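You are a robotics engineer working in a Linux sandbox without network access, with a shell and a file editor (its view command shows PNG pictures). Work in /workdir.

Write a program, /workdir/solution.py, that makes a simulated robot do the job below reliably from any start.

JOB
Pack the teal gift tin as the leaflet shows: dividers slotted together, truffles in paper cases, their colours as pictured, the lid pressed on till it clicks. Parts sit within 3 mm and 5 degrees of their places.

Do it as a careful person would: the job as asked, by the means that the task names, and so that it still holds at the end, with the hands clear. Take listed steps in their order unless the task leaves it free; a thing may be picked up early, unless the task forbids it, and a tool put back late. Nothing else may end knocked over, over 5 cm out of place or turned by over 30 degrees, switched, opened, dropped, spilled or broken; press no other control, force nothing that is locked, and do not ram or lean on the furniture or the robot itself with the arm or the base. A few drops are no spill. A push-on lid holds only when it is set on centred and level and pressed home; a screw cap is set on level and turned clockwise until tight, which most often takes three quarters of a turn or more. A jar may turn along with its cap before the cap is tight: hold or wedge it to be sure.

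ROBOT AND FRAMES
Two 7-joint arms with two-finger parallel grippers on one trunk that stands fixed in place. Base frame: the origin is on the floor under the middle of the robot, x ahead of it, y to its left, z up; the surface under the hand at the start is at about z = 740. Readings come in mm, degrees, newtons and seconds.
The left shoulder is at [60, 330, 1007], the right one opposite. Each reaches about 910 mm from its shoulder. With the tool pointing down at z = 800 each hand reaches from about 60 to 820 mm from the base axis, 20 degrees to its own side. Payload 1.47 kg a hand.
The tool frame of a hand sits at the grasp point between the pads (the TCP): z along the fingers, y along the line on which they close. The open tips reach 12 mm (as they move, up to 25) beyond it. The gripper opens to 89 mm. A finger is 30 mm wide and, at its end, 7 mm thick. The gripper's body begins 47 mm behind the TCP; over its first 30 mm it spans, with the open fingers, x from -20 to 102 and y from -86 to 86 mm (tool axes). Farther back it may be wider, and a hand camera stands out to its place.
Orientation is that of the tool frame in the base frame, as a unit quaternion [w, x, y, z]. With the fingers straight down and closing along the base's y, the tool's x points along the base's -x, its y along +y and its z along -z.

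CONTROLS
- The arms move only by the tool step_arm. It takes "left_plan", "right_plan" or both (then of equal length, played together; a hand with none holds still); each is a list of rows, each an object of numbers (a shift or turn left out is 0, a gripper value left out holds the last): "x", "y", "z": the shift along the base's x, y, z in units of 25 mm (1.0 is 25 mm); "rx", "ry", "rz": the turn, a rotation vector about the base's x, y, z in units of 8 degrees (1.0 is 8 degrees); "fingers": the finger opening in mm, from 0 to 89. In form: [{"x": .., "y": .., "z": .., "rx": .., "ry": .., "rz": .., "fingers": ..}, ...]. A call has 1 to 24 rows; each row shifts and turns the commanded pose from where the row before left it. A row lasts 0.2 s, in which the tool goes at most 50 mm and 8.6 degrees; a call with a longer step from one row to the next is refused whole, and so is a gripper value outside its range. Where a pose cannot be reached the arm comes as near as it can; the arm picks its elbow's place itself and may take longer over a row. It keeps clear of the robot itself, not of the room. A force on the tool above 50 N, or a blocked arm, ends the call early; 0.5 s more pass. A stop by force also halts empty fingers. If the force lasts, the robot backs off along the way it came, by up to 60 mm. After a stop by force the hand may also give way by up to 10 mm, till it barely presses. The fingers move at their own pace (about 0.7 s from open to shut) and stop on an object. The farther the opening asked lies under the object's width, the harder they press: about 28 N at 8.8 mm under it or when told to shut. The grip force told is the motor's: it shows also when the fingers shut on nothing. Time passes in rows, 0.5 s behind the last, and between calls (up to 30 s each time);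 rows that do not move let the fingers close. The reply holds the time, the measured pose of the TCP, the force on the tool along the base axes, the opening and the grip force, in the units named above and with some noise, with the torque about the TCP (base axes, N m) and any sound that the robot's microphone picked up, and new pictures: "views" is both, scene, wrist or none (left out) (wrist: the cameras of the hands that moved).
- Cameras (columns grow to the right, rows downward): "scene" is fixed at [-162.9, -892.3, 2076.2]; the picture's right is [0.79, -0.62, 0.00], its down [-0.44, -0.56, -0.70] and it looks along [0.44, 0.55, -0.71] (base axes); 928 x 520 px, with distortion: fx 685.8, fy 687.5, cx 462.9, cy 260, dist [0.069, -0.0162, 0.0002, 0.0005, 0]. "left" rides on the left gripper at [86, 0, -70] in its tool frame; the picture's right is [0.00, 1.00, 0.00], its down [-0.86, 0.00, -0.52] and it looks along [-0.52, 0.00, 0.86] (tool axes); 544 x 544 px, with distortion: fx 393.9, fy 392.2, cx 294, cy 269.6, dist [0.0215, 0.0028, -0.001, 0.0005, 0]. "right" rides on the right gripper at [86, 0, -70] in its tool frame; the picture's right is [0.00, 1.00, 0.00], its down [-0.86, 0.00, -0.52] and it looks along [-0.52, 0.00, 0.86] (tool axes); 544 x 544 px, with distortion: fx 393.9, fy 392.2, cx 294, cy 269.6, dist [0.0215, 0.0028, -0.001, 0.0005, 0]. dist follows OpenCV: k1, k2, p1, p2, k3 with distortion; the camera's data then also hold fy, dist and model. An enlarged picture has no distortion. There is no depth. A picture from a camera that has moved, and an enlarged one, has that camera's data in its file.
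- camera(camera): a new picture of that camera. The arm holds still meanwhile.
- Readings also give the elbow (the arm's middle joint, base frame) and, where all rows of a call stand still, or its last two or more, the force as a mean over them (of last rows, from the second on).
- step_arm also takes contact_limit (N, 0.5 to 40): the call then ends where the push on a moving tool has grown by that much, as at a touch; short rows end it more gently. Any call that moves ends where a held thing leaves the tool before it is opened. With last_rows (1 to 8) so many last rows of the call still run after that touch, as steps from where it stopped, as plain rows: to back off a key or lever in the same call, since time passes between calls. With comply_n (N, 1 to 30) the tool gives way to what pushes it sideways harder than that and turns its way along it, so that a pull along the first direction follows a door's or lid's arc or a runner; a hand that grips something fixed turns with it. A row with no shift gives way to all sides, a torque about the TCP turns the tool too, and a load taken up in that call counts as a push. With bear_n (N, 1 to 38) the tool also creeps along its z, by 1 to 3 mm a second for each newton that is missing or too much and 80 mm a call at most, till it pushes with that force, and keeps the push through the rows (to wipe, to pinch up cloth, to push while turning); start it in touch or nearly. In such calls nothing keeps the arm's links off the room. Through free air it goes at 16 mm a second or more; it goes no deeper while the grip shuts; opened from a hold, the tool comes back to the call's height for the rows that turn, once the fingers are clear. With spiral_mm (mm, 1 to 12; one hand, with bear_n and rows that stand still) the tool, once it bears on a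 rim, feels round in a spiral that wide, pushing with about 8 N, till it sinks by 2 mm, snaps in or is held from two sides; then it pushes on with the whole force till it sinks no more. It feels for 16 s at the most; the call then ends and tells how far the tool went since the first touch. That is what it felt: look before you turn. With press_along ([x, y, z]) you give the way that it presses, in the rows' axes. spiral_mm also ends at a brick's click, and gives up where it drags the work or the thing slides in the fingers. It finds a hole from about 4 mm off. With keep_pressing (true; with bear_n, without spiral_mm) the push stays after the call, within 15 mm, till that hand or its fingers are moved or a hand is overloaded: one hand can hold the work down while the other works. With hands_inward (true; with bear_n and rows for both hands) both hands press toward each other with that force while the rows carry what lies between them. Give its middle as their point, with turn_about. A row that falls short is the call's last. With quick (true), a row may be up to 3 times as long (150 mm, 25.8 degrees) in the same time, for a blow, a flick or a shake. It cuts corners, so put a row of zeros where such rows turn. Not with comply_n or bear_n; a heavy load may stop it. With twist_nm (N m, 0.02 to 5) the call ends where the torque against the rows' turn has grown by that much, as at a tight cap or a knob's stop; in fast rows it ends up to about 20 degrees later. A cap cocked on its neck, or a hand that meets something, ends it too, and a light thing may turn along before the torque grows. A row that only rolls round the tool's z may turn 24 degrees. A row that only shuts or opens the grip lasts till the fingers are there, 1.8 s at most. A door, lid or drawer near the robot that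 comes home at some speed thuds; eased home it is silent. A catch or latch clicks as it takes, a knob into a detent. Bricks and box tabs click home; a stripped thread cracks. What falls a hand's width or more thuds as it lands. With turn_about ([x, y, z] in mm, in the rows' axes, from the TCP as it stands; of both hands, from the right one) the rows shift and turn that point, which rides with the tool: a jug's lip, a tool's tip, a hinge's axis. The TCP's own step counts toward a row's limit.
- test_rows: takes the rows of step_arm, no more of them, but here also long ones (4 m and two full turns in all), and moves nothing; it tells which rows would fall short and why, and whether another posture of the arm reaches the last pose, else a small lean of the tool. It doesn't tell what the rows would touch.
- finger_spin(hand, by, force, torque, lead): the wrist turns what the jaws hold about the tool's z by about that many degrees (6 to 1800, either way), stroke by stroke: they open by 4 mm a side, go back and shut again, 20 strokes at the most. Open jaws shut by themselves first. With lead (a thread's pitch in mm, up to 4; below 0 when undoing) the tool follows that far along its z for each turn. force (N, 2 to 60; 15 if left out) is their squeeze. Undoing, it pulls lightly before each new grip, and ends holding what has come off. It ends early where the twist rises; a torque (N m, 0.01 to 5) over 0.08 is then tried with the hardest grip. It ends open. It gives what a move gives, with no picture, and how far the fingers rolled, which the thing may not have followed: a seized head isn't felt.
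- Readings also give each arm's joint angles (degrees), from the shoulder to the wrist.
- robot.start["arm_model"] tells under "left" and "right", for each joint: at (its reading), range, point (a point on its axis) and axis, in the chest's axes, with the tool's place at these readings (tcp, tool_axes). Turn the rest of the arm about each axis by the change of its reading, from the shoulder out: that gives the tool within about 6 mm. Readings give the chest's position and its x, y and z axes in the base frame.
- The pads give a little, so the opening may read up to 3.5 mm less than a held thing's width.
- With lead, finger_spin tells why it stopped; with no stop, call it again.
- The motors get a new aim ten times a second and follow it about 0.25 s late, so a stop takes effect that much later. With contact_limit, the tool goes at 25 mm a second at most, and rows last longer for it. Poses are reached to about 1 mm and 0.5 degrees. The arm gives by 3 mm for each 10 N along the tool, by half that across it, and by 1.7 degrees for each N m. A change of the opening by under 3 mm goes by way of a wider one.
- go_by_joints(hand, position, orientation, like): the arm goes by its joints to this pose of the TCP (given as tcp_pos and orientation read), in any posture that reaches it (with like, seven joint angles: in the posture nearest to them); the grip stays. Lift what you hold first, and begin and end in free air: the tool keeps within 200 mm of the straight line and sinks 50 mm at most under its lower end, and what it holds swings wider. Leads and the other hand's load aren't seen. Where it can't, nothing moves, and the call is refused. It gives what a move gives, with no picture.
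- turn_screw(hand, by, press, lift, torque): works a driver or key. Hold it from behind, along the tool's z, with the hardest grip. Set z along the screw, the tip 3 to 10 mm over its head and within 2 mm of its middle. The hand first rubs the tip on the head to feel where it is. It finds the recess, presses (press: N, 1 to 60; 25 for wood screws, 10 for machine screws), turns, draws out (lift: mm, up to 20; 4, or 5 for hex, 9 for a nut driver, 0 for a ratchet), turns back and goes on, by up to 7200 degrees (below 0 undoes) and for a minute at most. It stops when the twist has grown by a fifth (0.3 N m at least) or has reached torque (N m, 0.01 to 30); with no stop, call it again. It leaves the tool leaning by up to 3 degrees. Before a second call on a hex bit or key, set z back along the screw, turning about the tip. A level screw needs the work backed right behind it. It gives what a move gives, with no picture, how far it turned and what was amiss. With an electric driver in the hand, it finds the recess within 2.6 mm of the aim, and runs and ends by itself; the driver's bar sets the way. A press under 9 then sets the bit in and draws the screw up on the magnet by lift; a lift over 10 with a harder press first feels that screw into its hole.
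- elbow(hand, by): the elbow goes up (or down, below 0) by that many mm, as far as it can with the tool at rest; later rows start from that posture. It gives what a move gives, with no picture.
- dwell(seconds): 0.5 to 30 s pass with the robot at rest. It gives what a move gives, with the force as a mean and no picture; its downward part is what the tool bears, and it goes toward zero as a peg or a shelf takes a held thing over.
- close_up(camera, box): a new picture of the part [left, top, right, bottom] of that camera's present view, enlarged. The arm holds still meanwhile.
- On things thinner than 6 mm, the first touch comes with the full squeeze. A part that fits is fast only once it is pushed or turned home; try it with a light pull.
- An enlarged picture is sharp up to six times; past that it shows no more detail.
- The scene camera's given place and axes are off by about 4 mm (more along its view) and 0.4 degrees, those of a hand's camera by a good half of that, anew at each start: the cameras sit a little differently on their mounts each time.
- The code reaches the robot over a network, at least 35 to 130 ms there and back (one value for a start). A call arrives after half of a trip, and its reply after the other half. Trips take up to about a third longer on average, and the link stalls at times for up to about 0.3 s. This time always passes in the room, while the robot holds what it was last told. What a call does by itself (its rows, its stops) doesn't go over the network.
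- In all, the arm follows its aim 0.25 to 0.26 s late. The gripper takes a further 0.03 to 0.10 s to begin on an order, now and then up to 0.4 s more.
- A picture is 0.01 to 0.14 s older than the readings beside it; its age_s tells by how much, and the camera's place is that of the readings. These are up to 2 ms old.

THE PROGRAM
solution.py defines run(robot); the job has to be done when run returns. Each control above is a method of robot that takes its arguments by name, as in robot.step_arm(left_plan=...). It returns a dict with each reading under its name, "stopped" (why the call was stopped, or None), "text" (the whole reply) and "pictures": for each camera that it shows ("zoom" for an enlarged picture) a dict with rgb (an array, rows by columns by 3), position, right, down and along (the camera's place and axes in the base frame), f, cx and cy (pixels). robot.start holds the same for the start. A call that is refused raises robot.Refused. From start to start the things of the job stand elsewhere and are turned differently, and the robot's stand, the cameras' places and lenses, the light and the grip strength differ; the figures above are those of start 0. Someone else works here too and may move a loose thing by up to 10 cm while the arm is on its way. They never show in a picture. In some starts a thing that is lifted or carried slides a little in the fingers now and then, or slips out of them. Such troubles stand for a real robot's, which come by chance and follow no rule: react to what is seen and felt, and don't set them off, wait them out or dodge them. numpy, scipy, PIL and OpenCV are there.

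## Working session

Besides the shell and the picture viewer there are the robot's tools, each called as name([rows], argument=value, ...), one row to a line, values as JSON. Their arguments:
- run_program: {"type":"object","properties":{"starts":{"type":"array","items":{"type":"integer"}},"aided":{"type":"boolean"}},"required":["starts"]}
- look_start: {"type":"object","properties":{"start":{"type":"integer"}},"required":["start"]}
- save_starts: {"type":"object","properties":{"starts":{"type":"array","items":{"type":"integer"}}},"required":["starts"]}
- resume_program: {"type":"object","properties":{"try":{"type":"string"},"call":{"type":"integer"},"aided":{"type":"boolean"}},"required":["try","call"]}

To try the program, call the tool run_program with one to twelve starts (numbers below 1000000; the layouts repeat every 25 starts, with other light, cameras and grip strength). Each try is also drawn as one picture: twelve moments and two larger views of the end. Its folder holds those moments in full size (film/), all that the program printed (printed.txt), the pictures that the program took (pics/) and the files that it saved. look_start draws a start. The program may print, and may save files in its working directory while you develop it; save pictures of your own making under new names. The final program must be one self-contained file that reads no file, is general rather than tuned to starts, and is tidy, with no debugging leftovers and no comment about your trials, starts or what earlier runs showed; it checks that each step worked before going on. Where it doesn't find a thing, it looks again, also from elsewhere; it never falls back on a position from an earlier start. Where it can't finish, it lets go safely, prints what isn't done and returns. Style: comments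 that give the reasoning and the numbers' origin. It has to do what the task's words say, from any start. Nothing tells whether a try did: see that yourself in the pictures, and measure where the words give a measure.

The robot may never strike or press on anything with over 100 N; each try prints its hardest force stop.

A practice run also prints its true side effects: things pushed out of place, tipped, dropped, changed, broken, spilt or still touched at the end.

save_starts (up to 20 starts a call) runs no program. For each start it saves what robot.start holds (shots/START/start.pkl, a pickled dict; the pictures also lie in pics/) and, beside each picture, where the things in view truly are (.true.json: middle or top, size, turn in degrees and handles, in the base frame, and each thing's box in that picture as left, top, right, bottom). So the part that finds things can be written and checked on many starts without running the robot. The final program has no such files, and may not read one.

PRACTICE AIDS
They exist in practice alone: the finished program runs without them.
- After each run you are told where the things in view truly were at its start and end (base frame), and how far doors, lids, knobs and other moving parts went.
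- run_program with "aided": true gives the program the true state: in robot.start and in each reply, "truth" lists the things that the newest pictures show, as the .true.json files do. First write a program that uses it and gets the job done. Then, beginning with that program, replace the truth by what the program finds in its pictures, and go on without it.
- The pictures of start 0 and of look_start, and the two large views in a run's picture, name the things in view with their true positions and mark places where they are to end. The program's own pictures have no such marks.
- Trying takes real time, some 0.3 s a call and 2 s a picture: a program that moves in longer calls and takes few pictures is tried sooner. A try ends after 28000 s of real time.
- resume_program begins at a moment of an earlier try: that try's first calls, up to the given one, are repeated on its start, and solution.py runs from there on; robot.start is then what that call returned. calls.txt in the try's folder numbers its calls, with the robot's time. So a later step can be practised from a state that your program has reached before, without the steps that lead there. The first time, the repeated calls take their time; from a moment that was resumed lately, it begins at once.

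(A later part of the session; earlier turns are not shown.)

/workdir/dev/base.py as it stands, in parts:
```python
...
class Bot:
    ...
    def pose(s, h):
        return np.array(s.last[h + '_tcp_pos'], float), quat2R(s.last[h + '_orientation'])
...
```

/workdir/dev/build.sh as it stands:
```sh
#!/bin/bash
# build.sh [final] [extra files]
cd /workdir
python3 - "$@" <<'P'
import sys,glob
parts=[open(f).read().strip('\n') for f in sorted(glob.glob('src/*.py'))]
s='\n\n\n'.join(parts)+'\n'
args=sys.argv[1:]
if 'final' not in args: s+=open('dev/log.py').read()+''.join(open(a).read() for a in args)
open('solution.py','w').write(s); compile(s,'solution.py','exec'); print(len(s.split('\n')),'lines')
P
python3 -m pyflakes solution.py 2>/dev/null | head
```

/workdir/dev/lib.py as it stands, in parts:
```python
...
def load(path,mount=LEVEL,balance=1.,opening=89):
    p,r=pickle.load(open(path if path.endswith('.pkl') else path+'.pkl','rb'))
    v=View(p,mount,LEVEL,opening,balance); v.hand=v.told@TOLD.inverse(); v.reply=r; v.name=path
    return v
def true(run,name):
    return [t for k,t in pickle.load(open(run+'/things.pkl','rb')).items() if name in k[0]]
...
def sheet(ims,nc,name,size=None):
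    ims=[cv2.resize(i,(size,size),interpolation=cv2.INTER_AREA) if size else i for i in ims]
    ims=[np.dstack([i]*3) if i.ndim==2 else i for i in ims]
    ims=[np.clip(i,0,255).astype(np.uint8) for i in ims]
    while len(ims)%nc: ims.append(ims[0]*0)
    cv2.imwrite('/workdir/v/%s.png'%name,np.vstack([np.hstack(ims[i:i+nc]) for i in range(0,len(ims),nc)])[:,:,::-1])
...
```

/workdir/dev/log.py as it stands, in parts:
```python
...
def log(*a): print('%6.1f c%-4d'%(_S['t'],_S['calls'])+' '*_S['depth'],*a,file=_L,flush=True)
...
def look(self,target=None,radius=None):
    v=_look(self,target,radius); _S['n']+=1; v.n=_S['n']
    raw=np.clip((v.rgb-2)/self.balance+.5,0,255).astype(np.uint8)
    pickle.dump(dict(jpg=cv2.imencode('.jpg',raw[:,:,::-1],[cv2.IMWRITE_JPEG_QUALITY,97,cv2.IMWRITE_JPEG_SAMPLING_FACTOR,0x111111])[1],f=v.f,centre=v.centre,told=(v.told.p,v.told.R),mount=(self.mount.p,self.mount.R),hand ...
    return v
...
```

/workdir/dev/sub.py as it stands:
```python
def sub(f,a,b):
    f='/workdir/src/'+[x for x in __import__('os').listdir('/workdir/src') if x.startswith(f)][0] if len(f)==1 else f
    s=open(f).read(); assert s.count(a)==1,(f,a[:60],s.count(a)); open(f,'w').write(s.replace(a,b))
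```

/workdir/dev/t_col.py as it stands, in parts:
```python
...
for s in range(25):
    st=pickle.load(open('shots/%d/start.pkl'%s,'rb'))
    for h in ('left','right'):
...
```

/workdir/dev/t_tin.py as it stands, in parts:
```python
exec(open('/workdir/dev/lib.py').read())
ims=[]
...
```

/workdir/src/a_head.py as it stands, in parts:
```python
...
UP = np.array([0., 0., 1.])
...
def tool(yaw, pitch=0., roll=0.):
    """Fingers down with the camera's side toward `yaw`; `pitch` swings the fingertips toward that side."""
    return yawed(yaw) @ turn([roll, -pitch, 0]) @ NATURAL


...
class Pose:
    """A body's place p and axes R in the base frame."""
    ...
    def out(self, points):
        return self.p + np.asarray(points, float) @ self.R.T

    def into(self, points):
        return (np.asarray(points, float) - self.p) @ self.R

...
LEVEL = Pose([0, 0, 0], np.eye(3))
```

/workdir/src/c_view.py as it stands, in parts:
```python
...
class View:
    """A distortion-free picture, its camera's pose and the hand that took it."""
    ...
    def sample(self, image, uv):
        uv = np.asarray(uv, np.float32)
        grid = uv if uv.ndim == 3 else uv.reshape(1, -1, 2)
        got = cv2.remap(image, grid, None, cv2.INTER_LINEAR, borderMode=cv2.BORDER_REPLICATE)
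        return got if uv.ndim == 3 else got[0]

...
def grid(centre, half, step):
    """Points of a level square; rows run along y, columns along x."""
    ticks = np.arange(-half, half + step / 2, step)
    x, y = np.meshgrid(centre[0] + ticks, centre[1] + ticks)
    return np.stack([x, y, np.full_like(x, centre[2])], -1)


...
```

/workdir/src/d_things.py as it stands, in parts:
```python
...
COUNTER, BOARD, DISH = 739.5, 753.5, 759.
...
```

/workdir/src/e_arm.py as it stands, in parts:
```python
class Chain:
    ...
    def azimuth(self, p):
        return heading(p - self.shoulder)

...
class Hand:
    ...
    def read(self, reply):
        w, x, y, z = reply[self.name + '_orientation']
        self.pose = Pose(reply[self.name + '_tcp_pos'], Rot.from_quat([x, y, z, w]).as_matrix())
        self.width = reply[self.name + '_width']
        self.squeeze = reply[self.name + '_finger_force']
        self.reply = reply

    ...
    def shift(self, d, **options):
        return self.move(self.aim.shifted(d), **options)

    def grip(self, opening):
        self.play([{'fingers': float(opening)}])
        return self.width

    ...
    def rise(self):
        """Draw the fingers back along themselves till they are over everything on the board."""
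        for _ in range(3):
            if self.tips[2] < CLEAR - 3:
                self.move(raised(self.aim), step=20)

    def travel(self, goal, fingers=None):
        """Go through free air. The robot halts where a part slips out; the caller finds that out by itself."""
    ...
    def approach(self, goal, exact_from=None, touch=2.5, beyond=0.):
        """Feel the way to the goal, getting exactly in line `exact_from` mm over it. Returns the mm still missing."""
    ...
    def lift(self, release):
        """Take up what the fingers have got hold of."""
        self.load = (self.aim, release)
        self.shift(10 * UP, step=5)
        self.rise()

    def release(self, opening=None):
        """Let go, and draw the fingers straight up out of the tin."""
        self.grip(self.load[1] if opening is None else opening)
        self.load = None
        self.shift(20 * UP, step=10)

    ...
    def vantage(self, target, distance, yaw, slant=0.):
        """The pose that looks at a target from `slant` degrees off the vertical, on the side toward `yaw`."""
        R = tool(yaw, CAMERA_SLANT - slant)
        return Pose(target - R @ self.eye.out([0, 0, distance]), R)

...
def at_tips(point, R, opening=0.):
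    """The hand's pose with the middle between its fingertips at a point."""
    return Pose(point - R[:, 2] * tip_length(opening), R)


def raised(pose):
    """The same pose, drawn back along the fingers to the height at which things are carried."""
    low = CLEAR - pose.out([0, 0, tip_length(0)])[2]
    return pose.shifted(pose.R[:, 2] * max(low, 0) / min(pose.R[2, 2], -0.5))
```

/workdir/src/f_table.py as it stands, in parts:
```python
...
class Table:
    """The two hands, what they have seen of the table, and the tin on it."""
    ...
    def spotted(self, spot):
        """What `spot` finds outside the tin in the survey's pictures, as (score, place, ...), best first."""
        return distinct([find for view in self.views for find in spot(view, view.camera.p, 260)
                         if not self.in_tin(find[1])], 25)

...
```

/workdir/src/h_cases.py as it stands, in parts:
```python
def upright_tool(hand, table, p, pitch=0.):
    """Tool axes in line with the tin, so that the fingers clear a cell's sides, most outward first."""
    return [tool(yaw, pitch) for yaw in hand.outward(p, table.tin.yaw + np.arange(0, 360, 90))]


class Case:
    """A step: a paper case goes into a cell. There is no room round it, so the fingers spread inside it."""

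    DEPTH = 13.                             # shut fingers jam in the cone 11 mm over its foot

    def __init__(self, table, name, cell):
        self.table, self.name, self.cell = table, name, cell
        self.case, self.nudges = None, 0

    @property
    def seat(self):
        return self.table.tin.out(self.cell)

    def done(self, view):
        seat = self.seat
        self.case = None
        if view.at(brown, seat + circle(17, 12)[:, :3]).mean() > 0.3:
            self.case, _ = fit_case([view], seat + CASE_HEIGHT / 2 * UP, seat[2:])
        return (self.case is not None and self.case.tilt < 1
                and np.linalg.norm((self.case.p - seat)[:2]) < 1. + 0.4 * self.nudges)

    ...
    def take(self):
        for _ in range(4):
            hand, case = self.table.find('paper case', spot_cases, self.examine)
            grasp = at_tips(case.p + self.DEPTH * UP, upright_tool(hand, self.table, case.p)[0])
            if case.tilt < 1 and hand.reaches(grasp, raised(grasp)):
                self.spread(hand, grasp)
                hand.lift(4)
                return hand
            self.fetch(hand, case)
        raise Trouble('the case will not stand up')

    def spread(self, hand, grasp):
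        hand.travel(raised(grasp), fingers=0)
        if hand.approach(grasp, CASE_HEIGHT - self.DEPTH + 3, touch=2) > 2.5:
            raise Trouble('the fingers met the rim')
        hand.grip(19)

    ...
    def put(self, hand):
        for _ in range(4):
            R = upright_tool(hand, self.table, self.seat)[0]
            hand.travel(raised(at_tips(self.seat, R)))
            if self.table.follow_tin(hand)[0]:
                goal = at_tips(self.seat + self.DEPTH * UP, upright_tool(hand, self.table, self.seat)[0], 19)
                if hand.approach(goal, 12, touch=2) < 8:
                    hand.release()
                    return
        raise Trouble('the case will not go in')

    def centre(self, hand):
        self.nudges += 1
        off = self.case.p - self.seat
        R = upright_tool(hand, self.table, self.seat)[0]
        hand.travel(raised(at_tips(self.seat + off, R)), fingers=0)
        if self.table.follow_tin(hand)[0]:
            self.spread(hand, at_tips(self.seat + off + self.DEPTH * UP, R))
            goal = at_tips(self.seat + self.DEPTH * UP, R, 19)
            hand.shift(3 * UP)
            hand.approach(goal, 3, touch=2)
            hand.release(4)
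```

```bash
cd /workdir && python3 - <<'E'
exec(open('dev/sub.py').read())
sub('h',"""    DEPTH = 13.                             # shut fingers jam in the cone 11 mm over its foot
""","""    DEPTH = 15.5                            # fingertips over its foot; at 13 mm even shut fingers may wedge in the cone
    SPREAD = 14.                            # they meet the wall at an opening of about 8 mm, and then flex
    DROP = 3.5                              # let go on the floor, a case is dragged along by one finger in its pleats
""")
sub('h',"hand.grip(19)","hand.grip(self.SPREAD)")
sub('h',"hand.lift(4)","hand.lift(0)")
sub('h',"""goal = at_tips(self.seat + self.DEPTH * UP, upright_tool(hand, self.table, self.seat)[0], 19)
                if hand.approach(goal, 12, touch=2) < 8:""","""R = upright_tool(hand, self.table, self.seat)[0]
                if hand.approach(at_tips(self.seat + (self.DEPTH + self.DROP) * UP, R), 5, touch=2) < 4:""")
sub('h',"""            goal = at_tips(self.seat + self.DEPTH * UP, R, 19)
            hand.shift(3 * UP)
            hand.approach(goal, 3, touch=2)
            hand.release(4)""","""            hand.shift(self.DROP * UP)
            hand.approach(at_tips(self.seat + (self.DEPTH + self.DROP) * UP, R), 0, touch=2)
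            hand.release(0)""")
sub('h',"< 1. + 0.4 * self.nudges","< 1.4 + 0.4 * self.nudges")
E
dev/build.sh
```

```text
1566 lines
```

run_program(starts=[9,13,4], aided=true)

```text
start 9: the program ran to its end; ended at 653 s after 485 calls; force stops 0; side effects: none; picture: runs/017_start9/film.png
truly, at the start (base frame, mm): gift tin middle [539.0, 10.0, 776.0], turned -90.0 degrees; long divider middle [745.0, 225.0, 771.0], turned -90.0 degrees; short divider middle [673.0, 225.0, 771.0], turned -90.0 degrees; short divider middle [709.0, 225.0, 771.0], turned -90.0 degrees; paper case middle [552.0, 133.0, 763.0], turned -169.0 degrees; dark truffle middle [664.0, -167.0, 774.0], turned -90.0 degrees; paper case middle [440.0, 94.0, 763.0], turned -71.0 degrees; coconut truffle middle [604.0, -167.0, 774.0], turned -40.0 degrees; paper case middle [533.0, 252.0, 763.0], turned -62.0 degrees; pistachio truffle middle [664.0, -283.0, 774.0], turned 10.0 degrees; paper case middle [454.0, 319.0, 763.0], turned -116.0 degrees; pistachio truffle middle [604.0, -225.0, 774.0], turned 60.0 degrees; paper case middle [453.0, 190.0, 763.0], turned -32.0 degrees; coconut truffle middle [604.0, -283.0, 774.0], turned 110.0 degrees; paper case middle [637.0, 360.0, 763.0], turned -4.0 degrees; dark truffle middle [664.0, -225.0, 774.0], turned 160.0 degrees
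truly, at the end (base frame, mm): gift tin middle [540.0, 10.0, 776.0], turned -90.0 degrees; long divider middle [540.0, 11.0, 773.0], turned -90.0 degrees; short divider middle [540.0, 37.0, 773.0], turned 1.0 degrees; short divider middle [540.0, -16.0, 773.0], turned 0.0 degrees; paper case middle [514.0, 10.0, 769.0], turned -172.0 degrees; paper case middle [566.0, 11.0, 769.0], turned -72.0 degrees; paper case middle [566.0, 62.0, 769.0], turned -70.0 degrees; pistachio truffle middle [664.0, -283.0, 774.0], turned 10.0 degrees; paper case middle [513.0, 63.0, 769.0], turned -108.0 degrees; paper case middle [515.0, -42.0, 769.0], turned -32.0 degrees; paper case middle [567.0, -42.0, 769.0], turned 0.0 degrees; dark truffle middle [664.0, -225.0, 774.0], turned 160.0 degrees; clear lid middle [699.0, 10.0, 771.0], turned -90.0 degrees; beech pastry board middle [614.0, 10.0, 747.0], turned -90.0 degrees; card holder middle [710.0, 225.0, 760.0], turned -89.0 degrees; shallow dish middle [634.0, -225.0, 764.0], turned -90.0 degrees
p) > 0]
                                             ~~~~~~~~~~~~~~~~~^^^
  File "solution.py", line 941, in <lambda>
    return lambda p: ndimage.map_coordinates(image, ((p - points[0, 0])[..., 1::-1] / step).T, order=1)
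                     ~~~~~~~~~~~~~~~~~~~~~~~^^^^^^^^^^^^^^^^^^^^^^^^^^^^^^^^^^^^^^^^^^^^^^^^^^^^^^^^^^^
    raise RuntimeError('input and output rank must be > 0')
RuntimeError: input and output rank must be > 0

t=653 calls=485 pics=90

start 13: the program ran to its end; ended at 548 s after 402 calls; force stops 0; side effects: none; picture: runs/017_start13/film.png
truly, at the start (base frame, mm): gift tin middle [519.0, 53.0, 776.0], turned -2.0 degrees; long divider middle [745.0, 225.0, 771.0], turned -90.0 degrees; short divider middle [673.0, 225.0, 771.0], turned -90.0 degrees; short divider middle [709.0, 225.0, 771.0], turned -90.0 degrees; paper case middle [529.0, 160.0, 763.0], turned -90.0 degrees; dark truffle middle [664.0, -167.0, 774.0], turned -90.0 degrees; paper case middle [596.0, 365.0, 763.0], turned 42.0 degrees; coconut truffle middle [604.0, -167.0, 774.0], turned -40.0 degrees; paper case middle [436.0, 191.0, 763.0], turned -129.0 degrees; pistachio truffle middle [664.0, -283.0, 774.0], turned 10.0 degrees; paper case middle [690.0, 321.0, 763.0], turned 113.0 degrees; pistachio truffle middle [604.0, -225.0, 774.0], turned 60.0 degrees; paper case middle [547.0, 227.0, 763.0], turned 59.0 degrees; coconut truffle middle [604.0, -283.0, 774.0], turned 110.0 degrees; paper case middle [456.0, 356.0, 763.0], turned -78.0 degrees; dark truffle middle [664.0, -225.0, 774.0], turned 160.0 degrees
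truly, at the end (base frame, mm): gift tin middle [518.0, 53.0, 776.0], turned -2.0 degrees; long divider middle [517.0, 53.0, 773.0], turned -2.0 degrees; short divider middle [491.0, 54.0, 773.0], turned -92.0 degrees; short divider middle [543.0, 52.0, 773.0], turned -92.0 degrees; paper case middle [518.0, 79.0, 769.0], turned -89.0 degrees; dark truffle middle [664.0, -167.0, 774.0], turned -90.0 degrees; paper case middle [570.0, 77.0, 769.0], turned 39.0 degrees; coconut truffle middle [604.0, -167.0, 774.0], turned -40.0 degrees; paper case middle [517.0, 26.0, 769.0], turned -132.0 degrees; pistachio truffle middle [664.0, -283.0, 774.0], turned 10.0 degrees; paper case middle [465.0, 81.0, 769.0], turned 178.0 degrees; pistachio truffle middle [604.0, -225.0, 774.0], turned 60.0 degrees; paper case middle [464.0, 28.0, 769.0], turned 58.0 degrees; coconut truffle middle [604.0, -283.0, 774.0], turned 110.0 degrees; paper case middle [569.0, 25.0, 769.0], turned -77.0 degrees; dark truffle middle [664.0, -225.0, 774.0], turned 160.0 degrees
p) > 0]
                                             ~~~~~~~~~~~~~~~~~^^^
  File "solution.py", line 941, in <lambda>
    return lambda p: ndimage.map_coordinates(image, ((p - points[0, 0])[..., 1::-1] / step).T, order=1)
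                     ~~~~~~~~~~~~~~~~~~~~~~~^^^^^^^^^^^^^^^^^^^^^^^^^^^^^^^^^^^^^^^^^^^^^^^^^^^^^^^^^^^
    raise RuntimeError('input and output rank must be > 0')
RuntimeError: input and output rank must be > 0

t=547 calls=402 pics=70

start 4: the program ran to its end; ended at 576 s after 427 calls; force stops 0; side effects: none; picture: runs/017_start4/film.png
truly, at the start (base frame, mm): gift tin middle [503.0, 9.0, 776.0], turned -65.0 degrees; long divider middle [745.0, 225.0, 771.0], turned -90.0 degrees; short divider middle [673.0, 225.0, 771.0], turned -90.0 degrees; short divider middle [709.0, 225.0, 771.0], turned -90.0 degrees; paper case middle [568.0, 152.0, 763.0], turned 164.0 degrees; dark truffle middle [664.0, -167.0, 774.0], turned -90.0 degrees; paper case middle [601.0, 254.0, 763.0], turned -159.0 degrees; coconut truffle middle [604.0, -167.0, 774.0], turned -40.0 degrees; paper case middle [529.0, 326.0, 763.0], turned -27.0 degrees; pistachio truffle middle [664.0, -283.0, 774.0], turned 10.0 degrees; paper case middle [684.0, 358.0, 763.0], turned 89.0 degrees; pistachio truffle middle [604.0, -225.0, 774.0], turned 60.0 degrees; paper case middle [616.0, 387.0, 763.0], turned 125.0 degrees; coconut truffle middle [604.0, -283.0, 774.0], turned 110.0 degrees; paper case middle [455.0, 239.0, 763.0], turned -39.0 degrees; dark truffle middle [664.0, -225.0, 774.0], turned 160.0 degrees
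truly, at the end (base frame, mm): gift tin middle [503.0, 7.0, 776.0], turned -65.0 degrees; long divider middle [503.0, 6.0, 773.0], turned -65.0 degrees; short divider middle [492.0, 30.0, 773.0], turned 25.0 degrees; short divider middle [513.0, -17.0, 773.0], turned 25.0 degrees; paper case middle [504.0, 65.0, 769.0], turned 76.0 degrees; dark truffle middle [664.0, -167.0, 774.0], turned -90.0 degrees; paper case middle [457.0, 43.0, 769.0], turned 115.0 degrees; coconut truffle middle [604.0, -167.0, 774.0], turned -40.0 degrees; paper case middle [547.0, -29.0, 769.0], turned -122.0 degrees; pistachio truffle middle [664.0, -283.0, 774.0], turned 10.0 degrees; paper case middle [525.0, 18.0, 769.0], turned 4.0 degrees; pistachio truffle middle [604.0, -225.0, 774.0], turned 60.0 degrees; paper case middle [478.0, -4.0, 769.0], turned 36.0 degrees; coconut truffle middle [604.0, -283.0, 774.0], turned 110.0 degrees; paper case middle [501.0, -52.0, 769.0], turned -134.0 degrees; dark truffle middle [664.0, -225.0, 774.0], turned 160.0 degrees
p) > 0]
                                             ~~~~~~~~~~~~~~~~~^^^
  File "solution.py", line 941, in <lambda>
    return lambda p: ndimage.map_coordinates(image, ((p - points[0, 0])[..., 1::-1] / step).T, order=1)
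                     ~~~~~~~~~~~~~~~~~~~~~~~^^^^^^^^^^^^^^^^^^^^^^^^^^^^^^^^^^^^^^^^^^^^^^^^^^^^^^^^^^^
    raise RuntimeError('input and output rank must be > 0')
RuntimeError: input and output rank must be > 0

t=576 calls=427 pics=72
```

```bash
cd /workdir && python3 - <<'E'
exec(open('dev/sub.py').read())
sub('f',"""ndimage.map_coordinates(image, ((p - points[0, 0])[..., 1::-1] / step).T, order=1)""","""ndimage.map_coordinates(image, np.atleast_2d(p - points[0, 0]).T[1::-1] / step, order=1)""")
E
dev/build.sh
```

```text
1566 lines
```

run_program(starts=[9,13,4], aided=true)

```text
start 9: the program ran to its end; ended at 1255 s after 819 calls; force stops 4, the hardest at 58 N; side effects: none; picture: runs/018_start9/film.png
truly, at the start (base frame, mm): gift tin middle [539.0, 10.0, 776.0], turned -90.0 degrees; long divider middle [745.0, 225.0, 771.0], turned -90.0 degrees; short divider middle [673.0, 225.0, 771.0], turned -90.0 degrees; short divider middle [709.0, 225.0, 771.0], turned -90.0 degrees; paper case middle [552.0, 133.0, 763.0], turned -169.0 degrees; dark truffle middle [664.0, -167.0, 774.0], turned -90.0 degrees; paper case middle [440.0, 94.0, 763.0], turned -71.0 degrees; coconut truffle middle [604.0, -167.0, 774.0], turned -40.0 degrees; paper case middle [533.0, 252.0, 763.0], turned -62.0 degrees; pistachio truffle middle [664.0, -283.0, 774.0], turned 10.0 degrees; paper case middle [454.0, 319.0, 763.0], turned -116.0 degrees; pistachio truffle middle [604.0, -225.0, 774.0], turned 60.0 degrees; paper case middle [453.0, 190.0, 763.0], turned -32.0 degrees; coconut truffle middle [604.0, -283.0, 774.0], turned 110.0 degrees; paper case middle [637.0, 360.0, 763.0], turned -4.0 degrees; dark truffle middle [664.0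, -225.0, 774.0], turned 160.0 degrees
truly, at the end (base frame, mm): gift tin middle [540.0, 11.0, 776.0], turned -91.0 degrees; long divider middle [540.0, 11.0, 773.0], turned -90.0 degrees; short divider middle [540.0, 38.0, 773.0], turned 0.0 degrees; short divider middle [540.0, -14.0, 773.0], turned -1.0 degrees; paper case middle [514.0, -38.0, 769.0], turned -171.0 degrees; dark truffle middle [513.0, 65.0, 777.0], turned -111.0 degrees; paper case middle [514.0, 11.0, 769.0], turned -73.0 degrees; coconut truffle middle [565.0, 6.0, 777.0], turned -57.0 degrees; paper case middle [567.0, 64.0, 769.0], turned -63.0 degrees; pistachio truffle middle [514.0, -37.0, 777.0], turned -1.0 degrees; paper case middle [514.0, 65.0, 769.0], turned -114.0 degrees; pistachio truffle middle [568.0, 65.0, 777.0], turned 46.0 degrees; paper case middle [565.0, -41.0, 769.0], turned -34.0 degrees; coconut truffle middle [514.0, 11.0, 777.0], turned 111.0 degrees; paper case middle [565.0, 7.0, 769.0], turned -1.0 degrees; clear lid middle [540.0, 11.0, 805.0], turned -90.0 degrees
the lid: the left hand did not get to [384. 655. 900.]; trying again
the lid: no lid is to be seen; trying again
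the lid: the left hand did not get to [375. 655. 900.]; trying again
the lid: no lid is to be seen; trying again
the lid: the left hand did not get to [374. 652. 900.]; trying again
the lid: no lid is to be seen; trying again
the lid: the left hand did not get to [390. 654. 900.]; trying again
the lid: no lid is to be seen; trying again
Stopped: the lid did not work out. Not done: the lid
t=1255 calls=819 pics=188

start 13: the program ran to its end; ended at 1377 s after 903 calls; force stops 4, the hardest at 50 N; side effects: none; picture: runs/018_start13/film.png
truly, at the start (base frame, mm): gift tin middle [519.0, 53.0, 776.0], turned -2.0 degrees; long divider middle [745.0, 225.0, 771.0], turned -90.0 degrees; short divider middle [673.0, 225.0, 771.0], turned -90.0 degrees; short divider middle [709.0, 225.0, 771.0], turned -90.0 degrees; paper case middle [529.0, 160.0, 763.0], turned -90.0 degrees; dark truffle middle [664.0, -167.0, 774.0], turned -90.0 degrees; paper case middle [596.0, 365.0, 763.0], turned 42.0 degrees; coconut truffle middle [604.0, -167.0, 774.0], turned -40.0 degrees; paper case middle [436.0, 191.0, 763.0], turned -129.0 degrees; pistachio truffle middle [664.0, -283.0, 774.0], turned 10.0 degrees; paper case middle [690.0, 321.0, 763.0], turned 113.0 degrees; pistachio truffle middle [604.0, -225.0, 774.0], turned 60.0 degrees; paper case middle [547.0, 227.0, 763.0], turned 59.0 degrees; coconut truffle middle [604.0, -283.0, 774.0], turned 110.0 degrees; paper case middle [456.0, 356.0, 763.0], turned -78.0 degrees; dark truffle middle [664.0, -225.0, 774.0], turned 160.0 degrees
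truly, at the end (base frame, mm): gift tin middle [514.0, 53.0, 776.0], turned -2.0 degrees; long divider middle [514.0, 53.0, 773.0], turned -2.0 degrees; short divider middle [488.0, 54.0, 773.0], turned -92.0 degrees; short divider middle [540.0, 52.0, 773.0], turned -92.0 degrees; paper case middle [567.0, 77.0, 769.0], turned -88.0 degrees; dark truffle middle [566.0, 77.0, 777.0], turned -25.0 degrees; paper case middle [457.0, 30.0, 769.0], turned 42.0 degrees; coconut truffle middle [515.0, 79.0, 777.0], turned 31.0 degrees; paper case middle [513.0, 27.0, 769.0], turned -129.0 degrees; pistachio truffle middle [565.0, 25.0, 777.0], turned 82.0 degrees; paper case middle [516.0, 79.0, 769.0], turned 111.0 degrees; pistachio truffle middle [463.0, 81.0, 777.0], turned 133.0 degrees; paper case middle [464.0, 80.0, 769.0], turned 61.0 degrees; coconut truffle middle [513.0, 27.0, 777.0], turned -160.0 degrees; paper case middle [565.0, 24.0, 769.0], turned -75.0 degrees; dark truffle middle [457.0, 29.0, 777.0], turned -130.0 degrees
the lid: the left hand did not get to [397. 648. 900.]; trying again
the lid: no lid is to be seen; trying again
the lid: the left hand did not get to [393. 652. 900.]; trying again
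the lid: no lid is to be seen; trying again
the lid: the left hand did not get to [392. 654. 900.]; trying again
the lid: no lid is to be seen; trying again
the lid: the left hand did not get to [394. 648. 900.]; trying again
the lid: no lid is to be seen; trying again
Stopped: the lid did not work out. Not done: the lid
t=1377 calls=903 pics=196

start 4: the program ran to its end; ended at 1119 s after 884 calls; force stops 0; side effects: none; picture: runs/018_start4/film.png
truly, at the start (base frame, mm): gift tin middle [503.0, 9.0, 776.0], turned -65.0 degrees; long divider middle [745.0, 225.0, 771.0], turned -90.0 degrees; short divider middle [673.0, 225.0, 771.0], turned -90.0 degrees; short divider middle [709.0, 225.0, 771.0], turned -90.0 degrees; paper case middle [568.0, 152.0, 763.0], turned 164.0 degrees; dark truffle middle [664.0, -167.0, 774.0], turned -90.0 degrees; paper case middle [601.0, 254.0, 763.0], turned -159.0 degrees; coconut truffle middle [604.0, -167.0, 774.0], turned -40.0 degrees; paper case middle [529.0, 326.0, 763.0], turned -27.0 degrees; pistachio truffle middle [664.0, -283.0, 774.0], turned 10.0 degrees; paper case middle [684.0, 358.0, 763.0], turned 89.0 degrees; pistachio truffle middle [604.0, -225.0, 774.0], turned 60.0 degrees; paper case middle [616.0, 387.0, 763.0], turned 125.0 degrees; coconut truffle middle [604.0, -283.0, 774.0], turned 110.0 degrees; paper case middle [455.0, 239.0, 763.0], turned -39.0 degrees; dark truffle middle [664.0, -225.0, 774.0], turned 160.0 degrees
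truly, at the end (base frame, mm): gift tin middle [502.0, 6.0, 776.0], turned -64.0 degrees; long divider middle [502.0, 6.0, 773.0], turned -64.0 degrees; short divider middle [491.0, 30.0, 773.0], turned 25.0 degrees; short divider middle [514.0, -17.0, 773.0], turned 28.0 degrees; paper case middle [503.0, 65.0, 769.0], turned 163.0 degrees; dark truffle middle [453.0, 41.0, 777.0], turned -86.0 degrees; paper case middle [525.0, 18.0, 769.0], turned 116.0 degrees; coconut truffle middle [526.0, 19.0, 777.0], turned -30.0 degrees; paper case middle [476.0, -2.0, 769.0], turned -116.0 degrees; pistachio truffle middle [502.0, 66.0, 777.0], turned 25.0 degrees; paper case middle [549.0, -30.0, 769.0], turned 7.0 degrees; pistachio truffle middle [502.0, -54.0, 777.0], turned 75.0 degrees; paper case middle [502.0, -53.0, 769.0], turned 44.0 degrees; coconut truffle middle [476.0, -1.0, 777.0], turned 137.0 degrees; paper case middle [454.0, 42.0, 769.0], turned -129.0 degrees; dark truffle middle [548.0, -30.0, 777.0], turned 172.0 degrees
the first short divider: the card will not go in; trying again
The tin is packed.
t=1119 calls=884 pics=128
```

```bash
cd /workdir && sed -n '/take truffle 1/,$p' runs/018_start9/log.txt | grep -vE "take ->|False None|> survey|= survey" | sed -E 's/TRUE tin .*\);.* pa[^ ]*\] ((da|co|pi).*)/\1/; s/l\[.*t[0-9] pa/pa/' | cut -c1-220 | head -82
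```

```text
 514.7 c367  > take truffle 1 (pistachio)
 524.0 c370   = examine truffle 1 (pistachio) [ 608.7 -224.8  774. ] -> (right [ 604.7 -223.8  774. ]) TRUE pistachio truffle [604.0, -225.0, 774.0] y60.0 t0
 532.6 c377   = approach right <604.7,-223.8,796.6 y10.9 t0.0> 19 -> 0.29 err [0.1 0.2]
 533.6 c378   = grip right 28.50 -> 31.90 9.6N
 535.8 c380  > put truffle 1 (pistachio) right [ 0.  -0.  22.9]
 538.1 c382   = follow_tin  right -> (True v072) <539.8,11.1,753.5 y-90.8 t0.0> TRUE pistachio truffle [566.0, 62.0, 837.0] y48.0 t2
 547.0 c390   = approach right <566.7,62.9,816.6 y-0.8 t0.0> 6 -> -0.51 err [ 0.5 -0. ]
 550.7 c394   = grip right 35 -> 35.30 0.1N
 555.9 c398  = inspect  -> v073 TRUE tin [540.0, 12.0, 776.0] y-91.0 (est-true [0.3 0.3]); pa[ 0  0 10] pa[ 0 -1 10] pa[-1  0  9] pa[0 1 9] pi[-1  1 17] pa[ 0 -1 10] pa[ 1 -1  9]
 555.9 c398  = done truffle 1 (pistachio) v073 -> True [1.6 2.3]
 557.6 c400  = inspect  -> v074 TRUE tin [540.0, 12.0, 776.0] y-91.0 (est-true [0.3 0.2]); pa[ 0  0 10] pa[ 0 -1 10] pa[-1  0  9] pa[0 1 9] pi[-1  1 17] pa[ 0 -1 10] pa[ 1 -1  9]
 557.6 c400  > take truffle 2 (coconut)
 563.4 c402   = examine truffle 2 (coconut) [ 610.2 -166.3  774. ] -> (right [ 604.6 -166.2  774. ]) TRUE coconut truffle [604.0, -167.0, 774.0] y-40.0 t0
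 572.8 c410   = approach right <604.6,-166.2,796.6 y16.6 t0.0> 19 -> 0.19 err [-0.4  0.7]
 579.3 c417   = grip right 28.50 -> 32.00 8.6N
 581.7 c419  > put truffle 2 (coconut) right [ 0.5 -0.  22. ]
 584.0 c421   = follow_tin  right -> (True v076) <539.9,12.2,753.5 y-90.6 t0.0> TRUE coconut truffle [566.0, 11.0, 836.0] y-57.0 t1
 593.0 c429   = approach right <565.6,11.9,816.6 y-0.6 t0.0> 6 -> 0.78 err [-0.4 -0.4]
 598.7 c436   = grip right 35 -> 35.30 0.0N
 603.1 c440  = inspect  -> v077 TRUE tin [540.0, 12.0, 776.0] y-91.0 (est-true [ 0.2 -0.1]); pa[ 0  0 10] pa[ 0 -1 10] co[ 5 -1 17] pa[-1  0  9] pa[0 1 9] pi[-1  1 17] pa[ 0 -1 10] pa[ 5 -1  9]
 603.1 c440  = done truffle 2 (coconut) v077 -> True [-0.2 -0.8]
 604.1 c442  = inspect  -> v078 TRUE tin [540.0, 12.0, 776.0] y-91.0 (est-true [0.3 0.2]); pa[ 0  0 10] pa[ 0 -1 10] co[ 5 -1 17] pa[-1  0  9] pa[0 1 9] pi[-1  1 17] pa[ 0 -1 10] pa[ 5 -1  9]
 604.1 c442  > take truffle 3 (dark)
 609.8 c444   = examine truffle 3 (dark) [ 668.3 -223.9  774. ] -> (right [ 665.2 -224.6  774. ]) TRUE dark truffle [664.0, -225.0, 774.0] y160.0 t0
 614.5 c446   = approach right <665.2,-224.6,796.6 y9.9 t0.0> 19 -> 0.39 err [0.1 0.6]
 616.3 c448   = grip right 28.50 -> 31.20 5.0N
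 618.6 c450  > put truffle 3 (dark) right [ 0.9 -0.  23. ]
 621.2 c452   = follow_tin  right -> (True v080) <540.3,12.4,753.5 y-90.6 t0.0> TRUE dark truffle [566.0, -42.0, 836.0] y149.0 t1
 629.3 c459   = approach right <565.1,-40.1,816.6 y-0.6 t0.0> 6 -> -0.22 err [-0.4  0.4]
 635.0 c466   = grip right 35 -> 34.90 0.1N
 639.4 c470  = inspect  -> v081 TRUE tin [540.0, 12.0, 776.0] y-91.0 (est-true [0.2 0.1]); pa[ 0  0 10] pa[ 0 -1 10] co[ 5 -1 17] pa[-1  0  9] pa[0 1 9] pi[-1  1 17] pa[ 0 -1 10] pa[ 5 -1  9] da[ 0 -1 18]
 639.4 c470  = done truffle 3 (dark) v081 -> True [-0.2  0.9]
 640.4 c472  = inspect  -> v082 TRUE tin [540.0, 12.0, 776.0] y-91.0 (est-true [ 0.2 -0.1]); pa[ 0  0 10] pa[ 0 -1 10] co[ 5 -1 17] pa[-1  0  9] pa[0 1 9] pi[-1  1 17] pa[ 0 -1 10] pa[ 5 -1  9] da[ 0 -1 18]
 640.4 c472  > take truffle 4 (dark)
 642.6 c474   = examine truffle 4 (dark) [ 669.8 -165.4  774. ] -> (right [ 665.3 -166.3  774. ]) TRUE dark truffle [664.0, -167.0, 774.0] y-90.0 t0
 648.1 c477   = approach right <665.3,-166.3,796.6 y15.1 t0.0> 19 -> -1.01 err [0.1 0. ]
 649.1 c478   = grip right 28.50 -> 31.30 6.3N
 651.3 c480  > put truffle 4 (dark) right [-0.   0.  21.7]
 653.4 c482   = follow_tin  right -> (True v084) <540.0,12.0,753.5 y-90.4 t0.0> TRUE dark truffle [512.0, 65.0, 837.0] y-106.0 t0
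 657.8 c485   = approach right <514.2,64.4,816.6 y-0.4 t0.0> 6 -> -0.12 err [-0.1 -1. ]
 659.6 c487   = grip right 35 -> 34.60 0.1N
 664.0 c491  = inspect  -> v085 TRUE tin [540.0, 12.0, 776.0] y-91.0 (est-true [0.2 0.1]); pa[ 0  0 10] da[-1 -1 17] pa[ 0 -1 10] co[ 5 -1 17] pa[-1  0  9] pa[-1  0  9] pi[-1  1 17] pa[ 0 -1 10] pa[ 5 -1  9] da[ 0 -1 18]
 664.0 c491  = done truffle 4 (dark) v085 -> True [-1.2  1.1]
 665.0 c493  = inspect  -> v086 TRUE tin [540.0, 12.0, 776.0] y-91.0 (est-true [0.2 0.1]); pa[ 0  0 10] da[-1 -1 17] pa[ 0 -1 10] co[ 5 -1 17] pa[-1  0  9] pa[-1  0  9] pi[-1  1 17] pa[ 0 -1 10] pa[ 5 -1  9] da[ 0 -1 18]
 665.0 c493  > take truffle 5 (coconut)
 667.6 c495   = examine truffle 5 (coconut) [ 609.8 -280.9  774. ] -> (right [ 604.7 -282.   774. ]) TRUE coconut truffle [604.0, -283.0, 774.0] y110.0 t0
 676.2 c502   = approach right <604.7,-282.0,796.6 y5.1 t0.0> 19 -> -0.01 err [-0.4 -0.7]
 682.1 c509   = grip right 28.50 -> 30.90 6.0N
 684.3 c511  > put truffle 5 (coconut) right [ 0.   0.  22.6]
 686.6 c513   = follow_tin  right -> (True v088) <540.2,12.2,753.5 y-90.7 t0.0> TRUE coconut truffle [511.0, 13.0, 836.0] y106.0 t1
 692.5 c518   = approach right <514.0,12.5,816.6 y-0.7 t0.0> 6 -> 0.78 err [ 0.1 -0.3]
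 693.5 c519   = grip right 35 -> 35.10 0.0N
 697.9 c523  = inspect  -> v089 TRUE tin [540.0, 12.0, 776.0] y-91.0 (est-true [0.3 0.4]); pa[ 0  0 10] da[-1 -1 17] pa[ 1  0 10] co[ 5 -1 17] pa[-1  0  9] pa[-1  0  9] pi[-1  1 17] pa[ 0 -1 10] co[ 1  0 18] pa[ 5 -1  9]
 697.9 c523  = done truffle 5 (coconut) v089 -> True [ 0.6 -0.6]
 699.0 c525  = inspect  -> v090 TRUE tin [540.0, 12.0, 776.0] y-91.0 (est-true [0.3 0.3]); pa[ 0  0 10] da[-1 -1 17] pa[ 1  0 10] co[ 5 -1 17] pa[-1  0  9] pa[-1  0  9] pi[-1  1 17] pa[ 0 -1 10] co[ 1  0 18] pa[ 5 -1  9]
 699.0 c525  > take truffle 6 (pistachio)
 701.7 c527   = examine truffle 6 (pistachio) [ 668.3 -282.4  774. ] -> (right [ 665.2 -281.8  774. ]) TRUE pistachio truffle [664.0, -283.0, 774.0] y10.0 t0
 707.9 c531   = approach right <665.2,-281.8,796.6 y4.5 t0.0> 19 -> -1.01 err [ 0.1 -0.5]
 709.7 c533   = grip right 28.50 -> 31.00 5.0N
 712.0 c535  > put truffle 6 (pistachio) right [ 0.2 -0.  22.8]
 714.2 c537   = follow_tin  right -> (True v092) <539.9,12.5,753.5 y-90.6 t0.0> TRUE pistachio truffle [513.0, -38.0, 837.0] y5.0 t1
 720.2 c542   = approach right <513.0,-39.4,816.6 y-0.6 t0.0> 6 -> -0.42 err [-0.4 -0.3]
 726.0 c549   = grip right 35 -> 34.60 0.0N
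 730.4 c553  = inspect  -> v093 TRUE tin [540.0, 12.0, 776.0] y-91.0 (est-true [0.3 0.3]); pa[-2  1 10] da[-1 -1 17] pa[ 1  0 10] co[ 5 -1 17] pa[-1  0  9] pi[-3  0 18] pa[-1  0  9] pi[-1  1 17] pa[ 0 -1 10] co[ 1  0 18]
 730.4 c553  = done truffle 6 (pistachio) v093 -> True [0.4 2.9]
 731.5 c555  = inspect  -> v094 TRUE tin [540.0, 12.0, 776.0] y-91.0 (est-true [0.2 0.1]); pa[-2  1 10] da[-1 -1 17] pa[ 1  0 10] co[ 5 -1 17] pa[-1  0  9] pi[-3  0 18] pa[-1  0  9] pi[-1  1 17] pa[ 0 -1 10] co[ 1  0 18]
 731.5 c555  > take the lid
 746.7 c559   = spot_lid v095 (<699.0,10.4,753.5 y-90.2 t0.0> 0.99) TRUE paper case [565.0, 7.0, 769.0] y-1.0 t0
 757.4 c567   = approach left <699.0,10.4,801.5 y-26.6 t0.0> 16 -> 0.84 err [-0.5 -0.3]
 758.6 c568   = grip left 0 -> 21.60 28.1N
 761.0 c570  > put the lid left <0.3,-0.6,48.9 y63.8 t0.1>
 762.8 c572   = follow_tin  left -> (True v096) <539.9,11.8,753.5 y-90.7 t0.0> TRUE gift tin [540.0, 12.0, 776.0] y-91.0 t0
 770.8 c580   = approach left <540.1,11.4,834.6 y-27.0 t0.1> 14 -> 2.08 err [-0.2  0. ]
 774.0 c582   * None ['heard: snap']
 774.0 c582   = grip left 36 -> 35.90 0.0N
 777.4 c586  = inspect  -> v097 TRUE tin [540.0, 11.0, 776.0] y-91.0 (est-true [-0.1  0.8]); pa[-3  1 10] da[-1 -1 17] pa[ 0  0 10] co[ 5 -1 17] pa[-1  0  9] pi[-4  1 18] pa[-1  0  9] pi[-2  1 17] pa[-1 -1 10] co[ 0  0 1
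 777.4 c586  > take the lid
 779.2 c588   = spot_lid v098 (<669.8,-13.4,753.5 y-0.9 t0.0> 0.08) TRUE paper case [565.0, 7.0, 769.0] y-1.0 t0
 785.9 c591   = spot_lid v099 (<628.5,-255.2,753.5 y-90.0 t0.0> 0.36) TRUE paper case [565.0, -41.0, 769.0] y-34.0 t0
 791.9 c594   = spot_lid v100 (<717.5,188.0,753.5 y-89.9 t0.0> 0.17) TRUE pistachio truffle [568.0, 65.0, 777.0] y46.0 t0
 793.9 c596   = spot_lid v101 (<770.5,193.7,753.5 y-42.9 t0.0> 0.10) TRUE pistachio truffle [568.0, 65.0, 777.0] y46.0 t0
 824.5 c610   = spot_lid v107 (<537.0,104.7,753.5 y-91.6 t0.0> 0.18) TRUE paper case [514.0, 65.0, 769.0] y-114.0 t0
```

View /workdir/runs/018_start9/film.png

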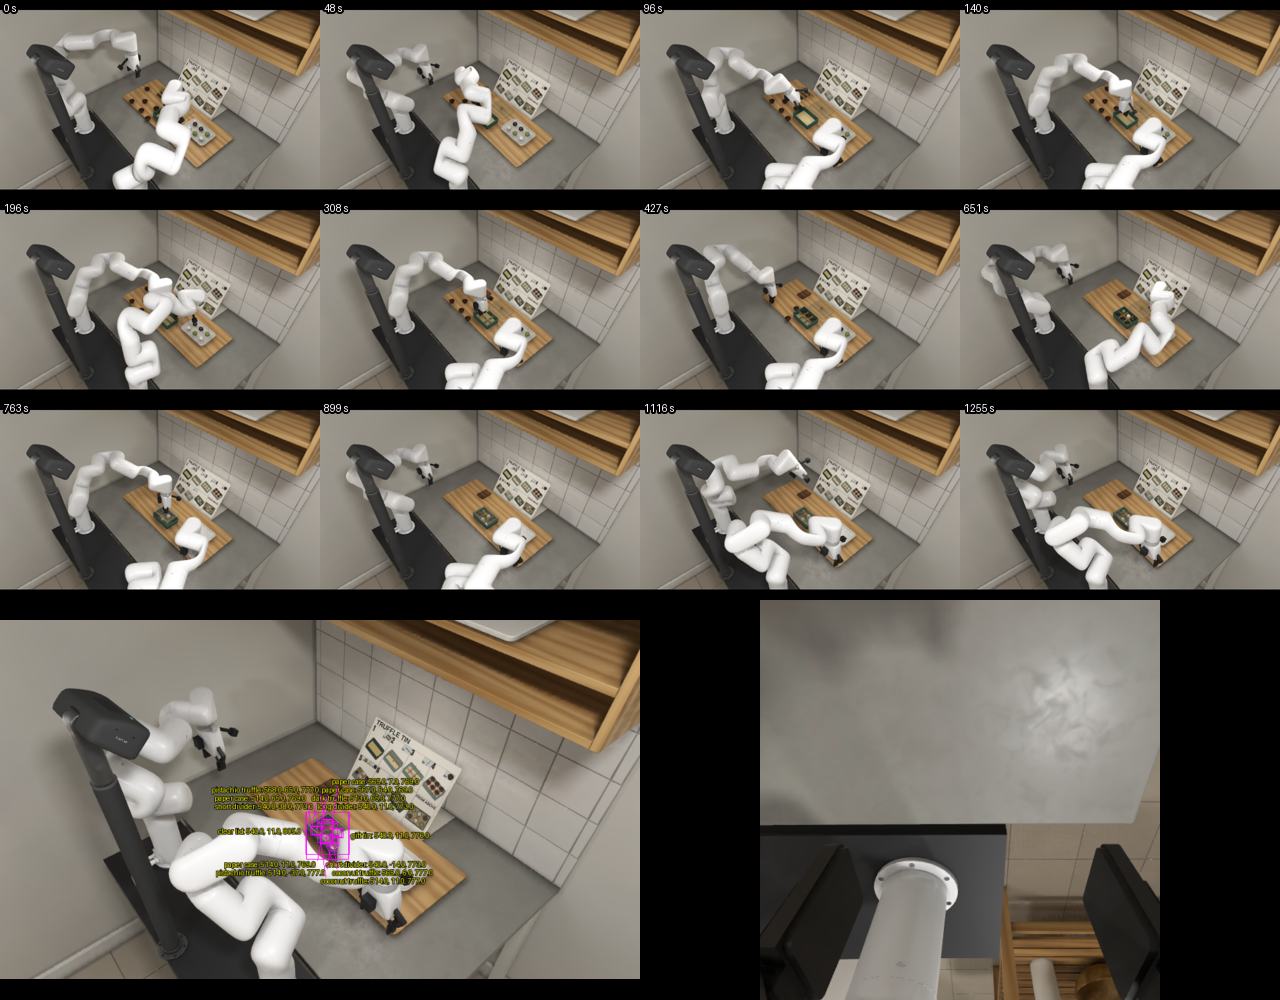

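```bash
cd /workdir
cat > dev/t_x.py <<'E'
exec(open('/workdir/dev/lib.py').read())
import json
ims=[]; lids_={}
for s in range(25):
    T=json.load(open(glob.glob('shots/%d/pics/*scene*.true.json'%s)[0])); T=T['things'] if isinstance(T,dict) else T
    L=[t for t in T if t['name']=='long divider'][0]['centre']; lids_[s]=(L[0]-46,L[1]-215)
print(lids_)
for s in (9,1,2,min(lids_,key=lambda s:lids_[s][1]),max(lids_,key=lambda s:lids_[s][1]),min(lids_,key=lambda s:lids_[s][0])):
    p=pickle.load(open('shots/%d/start.pkl'%s,'rb'))['pictures']['scene']; v=View(p,LEVEL,LEVEL,89,1.)
    lx,ly=lids_[s]; G=grid([lx,ly+100,739.5],900,4.); X=v.camera.into(G); xy=X[...,:2]/X[...,2:]; r2=(xy**2).sum(-1,keepdims=True); d=p['dist']
    im=np.clip(v.sample(v.rgb,v.centre+v.f*xy*(1+d[0]*r2+d[1]*r2**2)),0,255).astype(np.uint8)
    for k in range(-800,1001,100):
        cv2.line(im,(0,(k+800)//4),(450,(k+800)//4),(255,0,0) if k in(0,700) else (255,255,0),1) if k in (0,500,600,700,800) else 0
        cv2.line(im,((k+900)//4,0),((k+900)//4,450),(0,255,255),1) if k in (0,200,300) else 0
    im=np.ascontiguousarray(im.transpose(1,0,2)[::-1,::-1]); cv2.putText(im,str((s,lx,ly)),(4,440),0,.5,(255,255,255),1); ims.append(im)
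sheet(ims,3,'a')
E
rm -f v/a.png; python3 dev/t_x.py
cat > dev/x_tr.py <<'E'

def _run(robot):
    table=Table(robot); h=table.right; rng=np.random.default_rng(int(h.pose.p[0]*1000)%977)
    h.travel(h.vantage(np.array([600,-30,BOARD]),480,0)); v=h.look()
    c=min([np.array(t['centre']) for t in _S['truth'] if 'case' in t['name'] and t['tilt']<5 and t['centre'][1]>120],key=h.distance)
    h.travel(h.vantage(np.array([600,-200,BOARD]),430,0)); v=h.look()
    trs=[np.array(t['centre']) for t in _S['truth'] if 'truffle' in t['name']]; trs=[trs[i] for i in (0,1,2)]
    def truth(p,name):
        t=min([t for t in _S['truth'] if name in t['name']],key=lambda t:np.linalg.norm(t['centre']-p)); return np.array(t['centre']),t['tilt'],t['name'][:3]
    for p0 in trs:
      p=p0
      for name,up,drop,extra in [('A',4,14,3.5),('B',4,14,7),('C',4,4,3.5),('D',8,1,3.5),('E',6,9,7)]*2+[('back',4,1,7)]:
        R=tool(h.chain.azimuth(p)+rng.uniform(-30,30)); g=at_tips(p+up*UP,R,31)
        h.travel(raised(g),fingers=42); h.approach(g,10,touch=2); e=h.pose.p-g.p
        w=h.grip(2*np.sqrt(15.5**2-up**2)-2.5); f=h.squeeze; held=h.pose.into(p)*[1,0,1]
        h.shift(10*UP,step=5); h.rise()
        R=tool(h.chain.azimuth(c)+rng.uniform(-30,30)); aim=np.r_[c[:2],BOARD+17+drop] if name!='back' else p0+drop*UP
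        g=Pose(aim-R@held,R); h.travel(raised(g)); h.look(h.tips,60); a,ta,nm=truth(h.tips,'truffle'); a=h.pose.into(a)-held
        h.approach(g,2,touch=2); at=h.pose.out(held); w2=h.width
        h.grip(w+extra); h.shift(20*UP,step=10); h.rise(); v=h.look(aim,60); p,tb,_=truth(aim,'truffle')
        if name!='back':
            c,tc,_=truth(c,'case')
            log('RES',name,nm,'w %.1f %.1f %.0fN'%(w,w2,f),'held',a.round(0).astype(int),ta,'truffle',((p-at)@R)[:2].round(0).astype(int),tb,'case',((c-at)@R)[:2].round(0).astype(int),tc,v.n)
            if tc>5: return
E
dev/build.sh dev/x_tr.py
```

```text
{0: (749.0, -40.0), 1: (790.0, -54.0), 2: (749.0, 110.0), 3: (699.0, 60.0), 4: (699.0, 10.0), 5: (749.0, 110.0), 6: (749.0, -40.0), 7: (699.0, 160.0), 8: (749.0, 10.0), 9: (699.0, 10.0), 10: (699.0, 10.0), 11: (749.0, 60.0), 12: (699.0, 60.0), 13: (699.0, 10.0), 14: (749.0, -40.0), 15: (749.0, 110.0), 16: (749.0, 110.0), 17: (699.0, 10.0), 18: (695.0, 168.0), 19: (699.0, 110.0), 20: (699.0, 60.0), 21: (749.0, 60.0), 22: (749.0, 110.0), 23: (699.0, 10.0), 24: (699.0, 110.0)}
1590 lines
```

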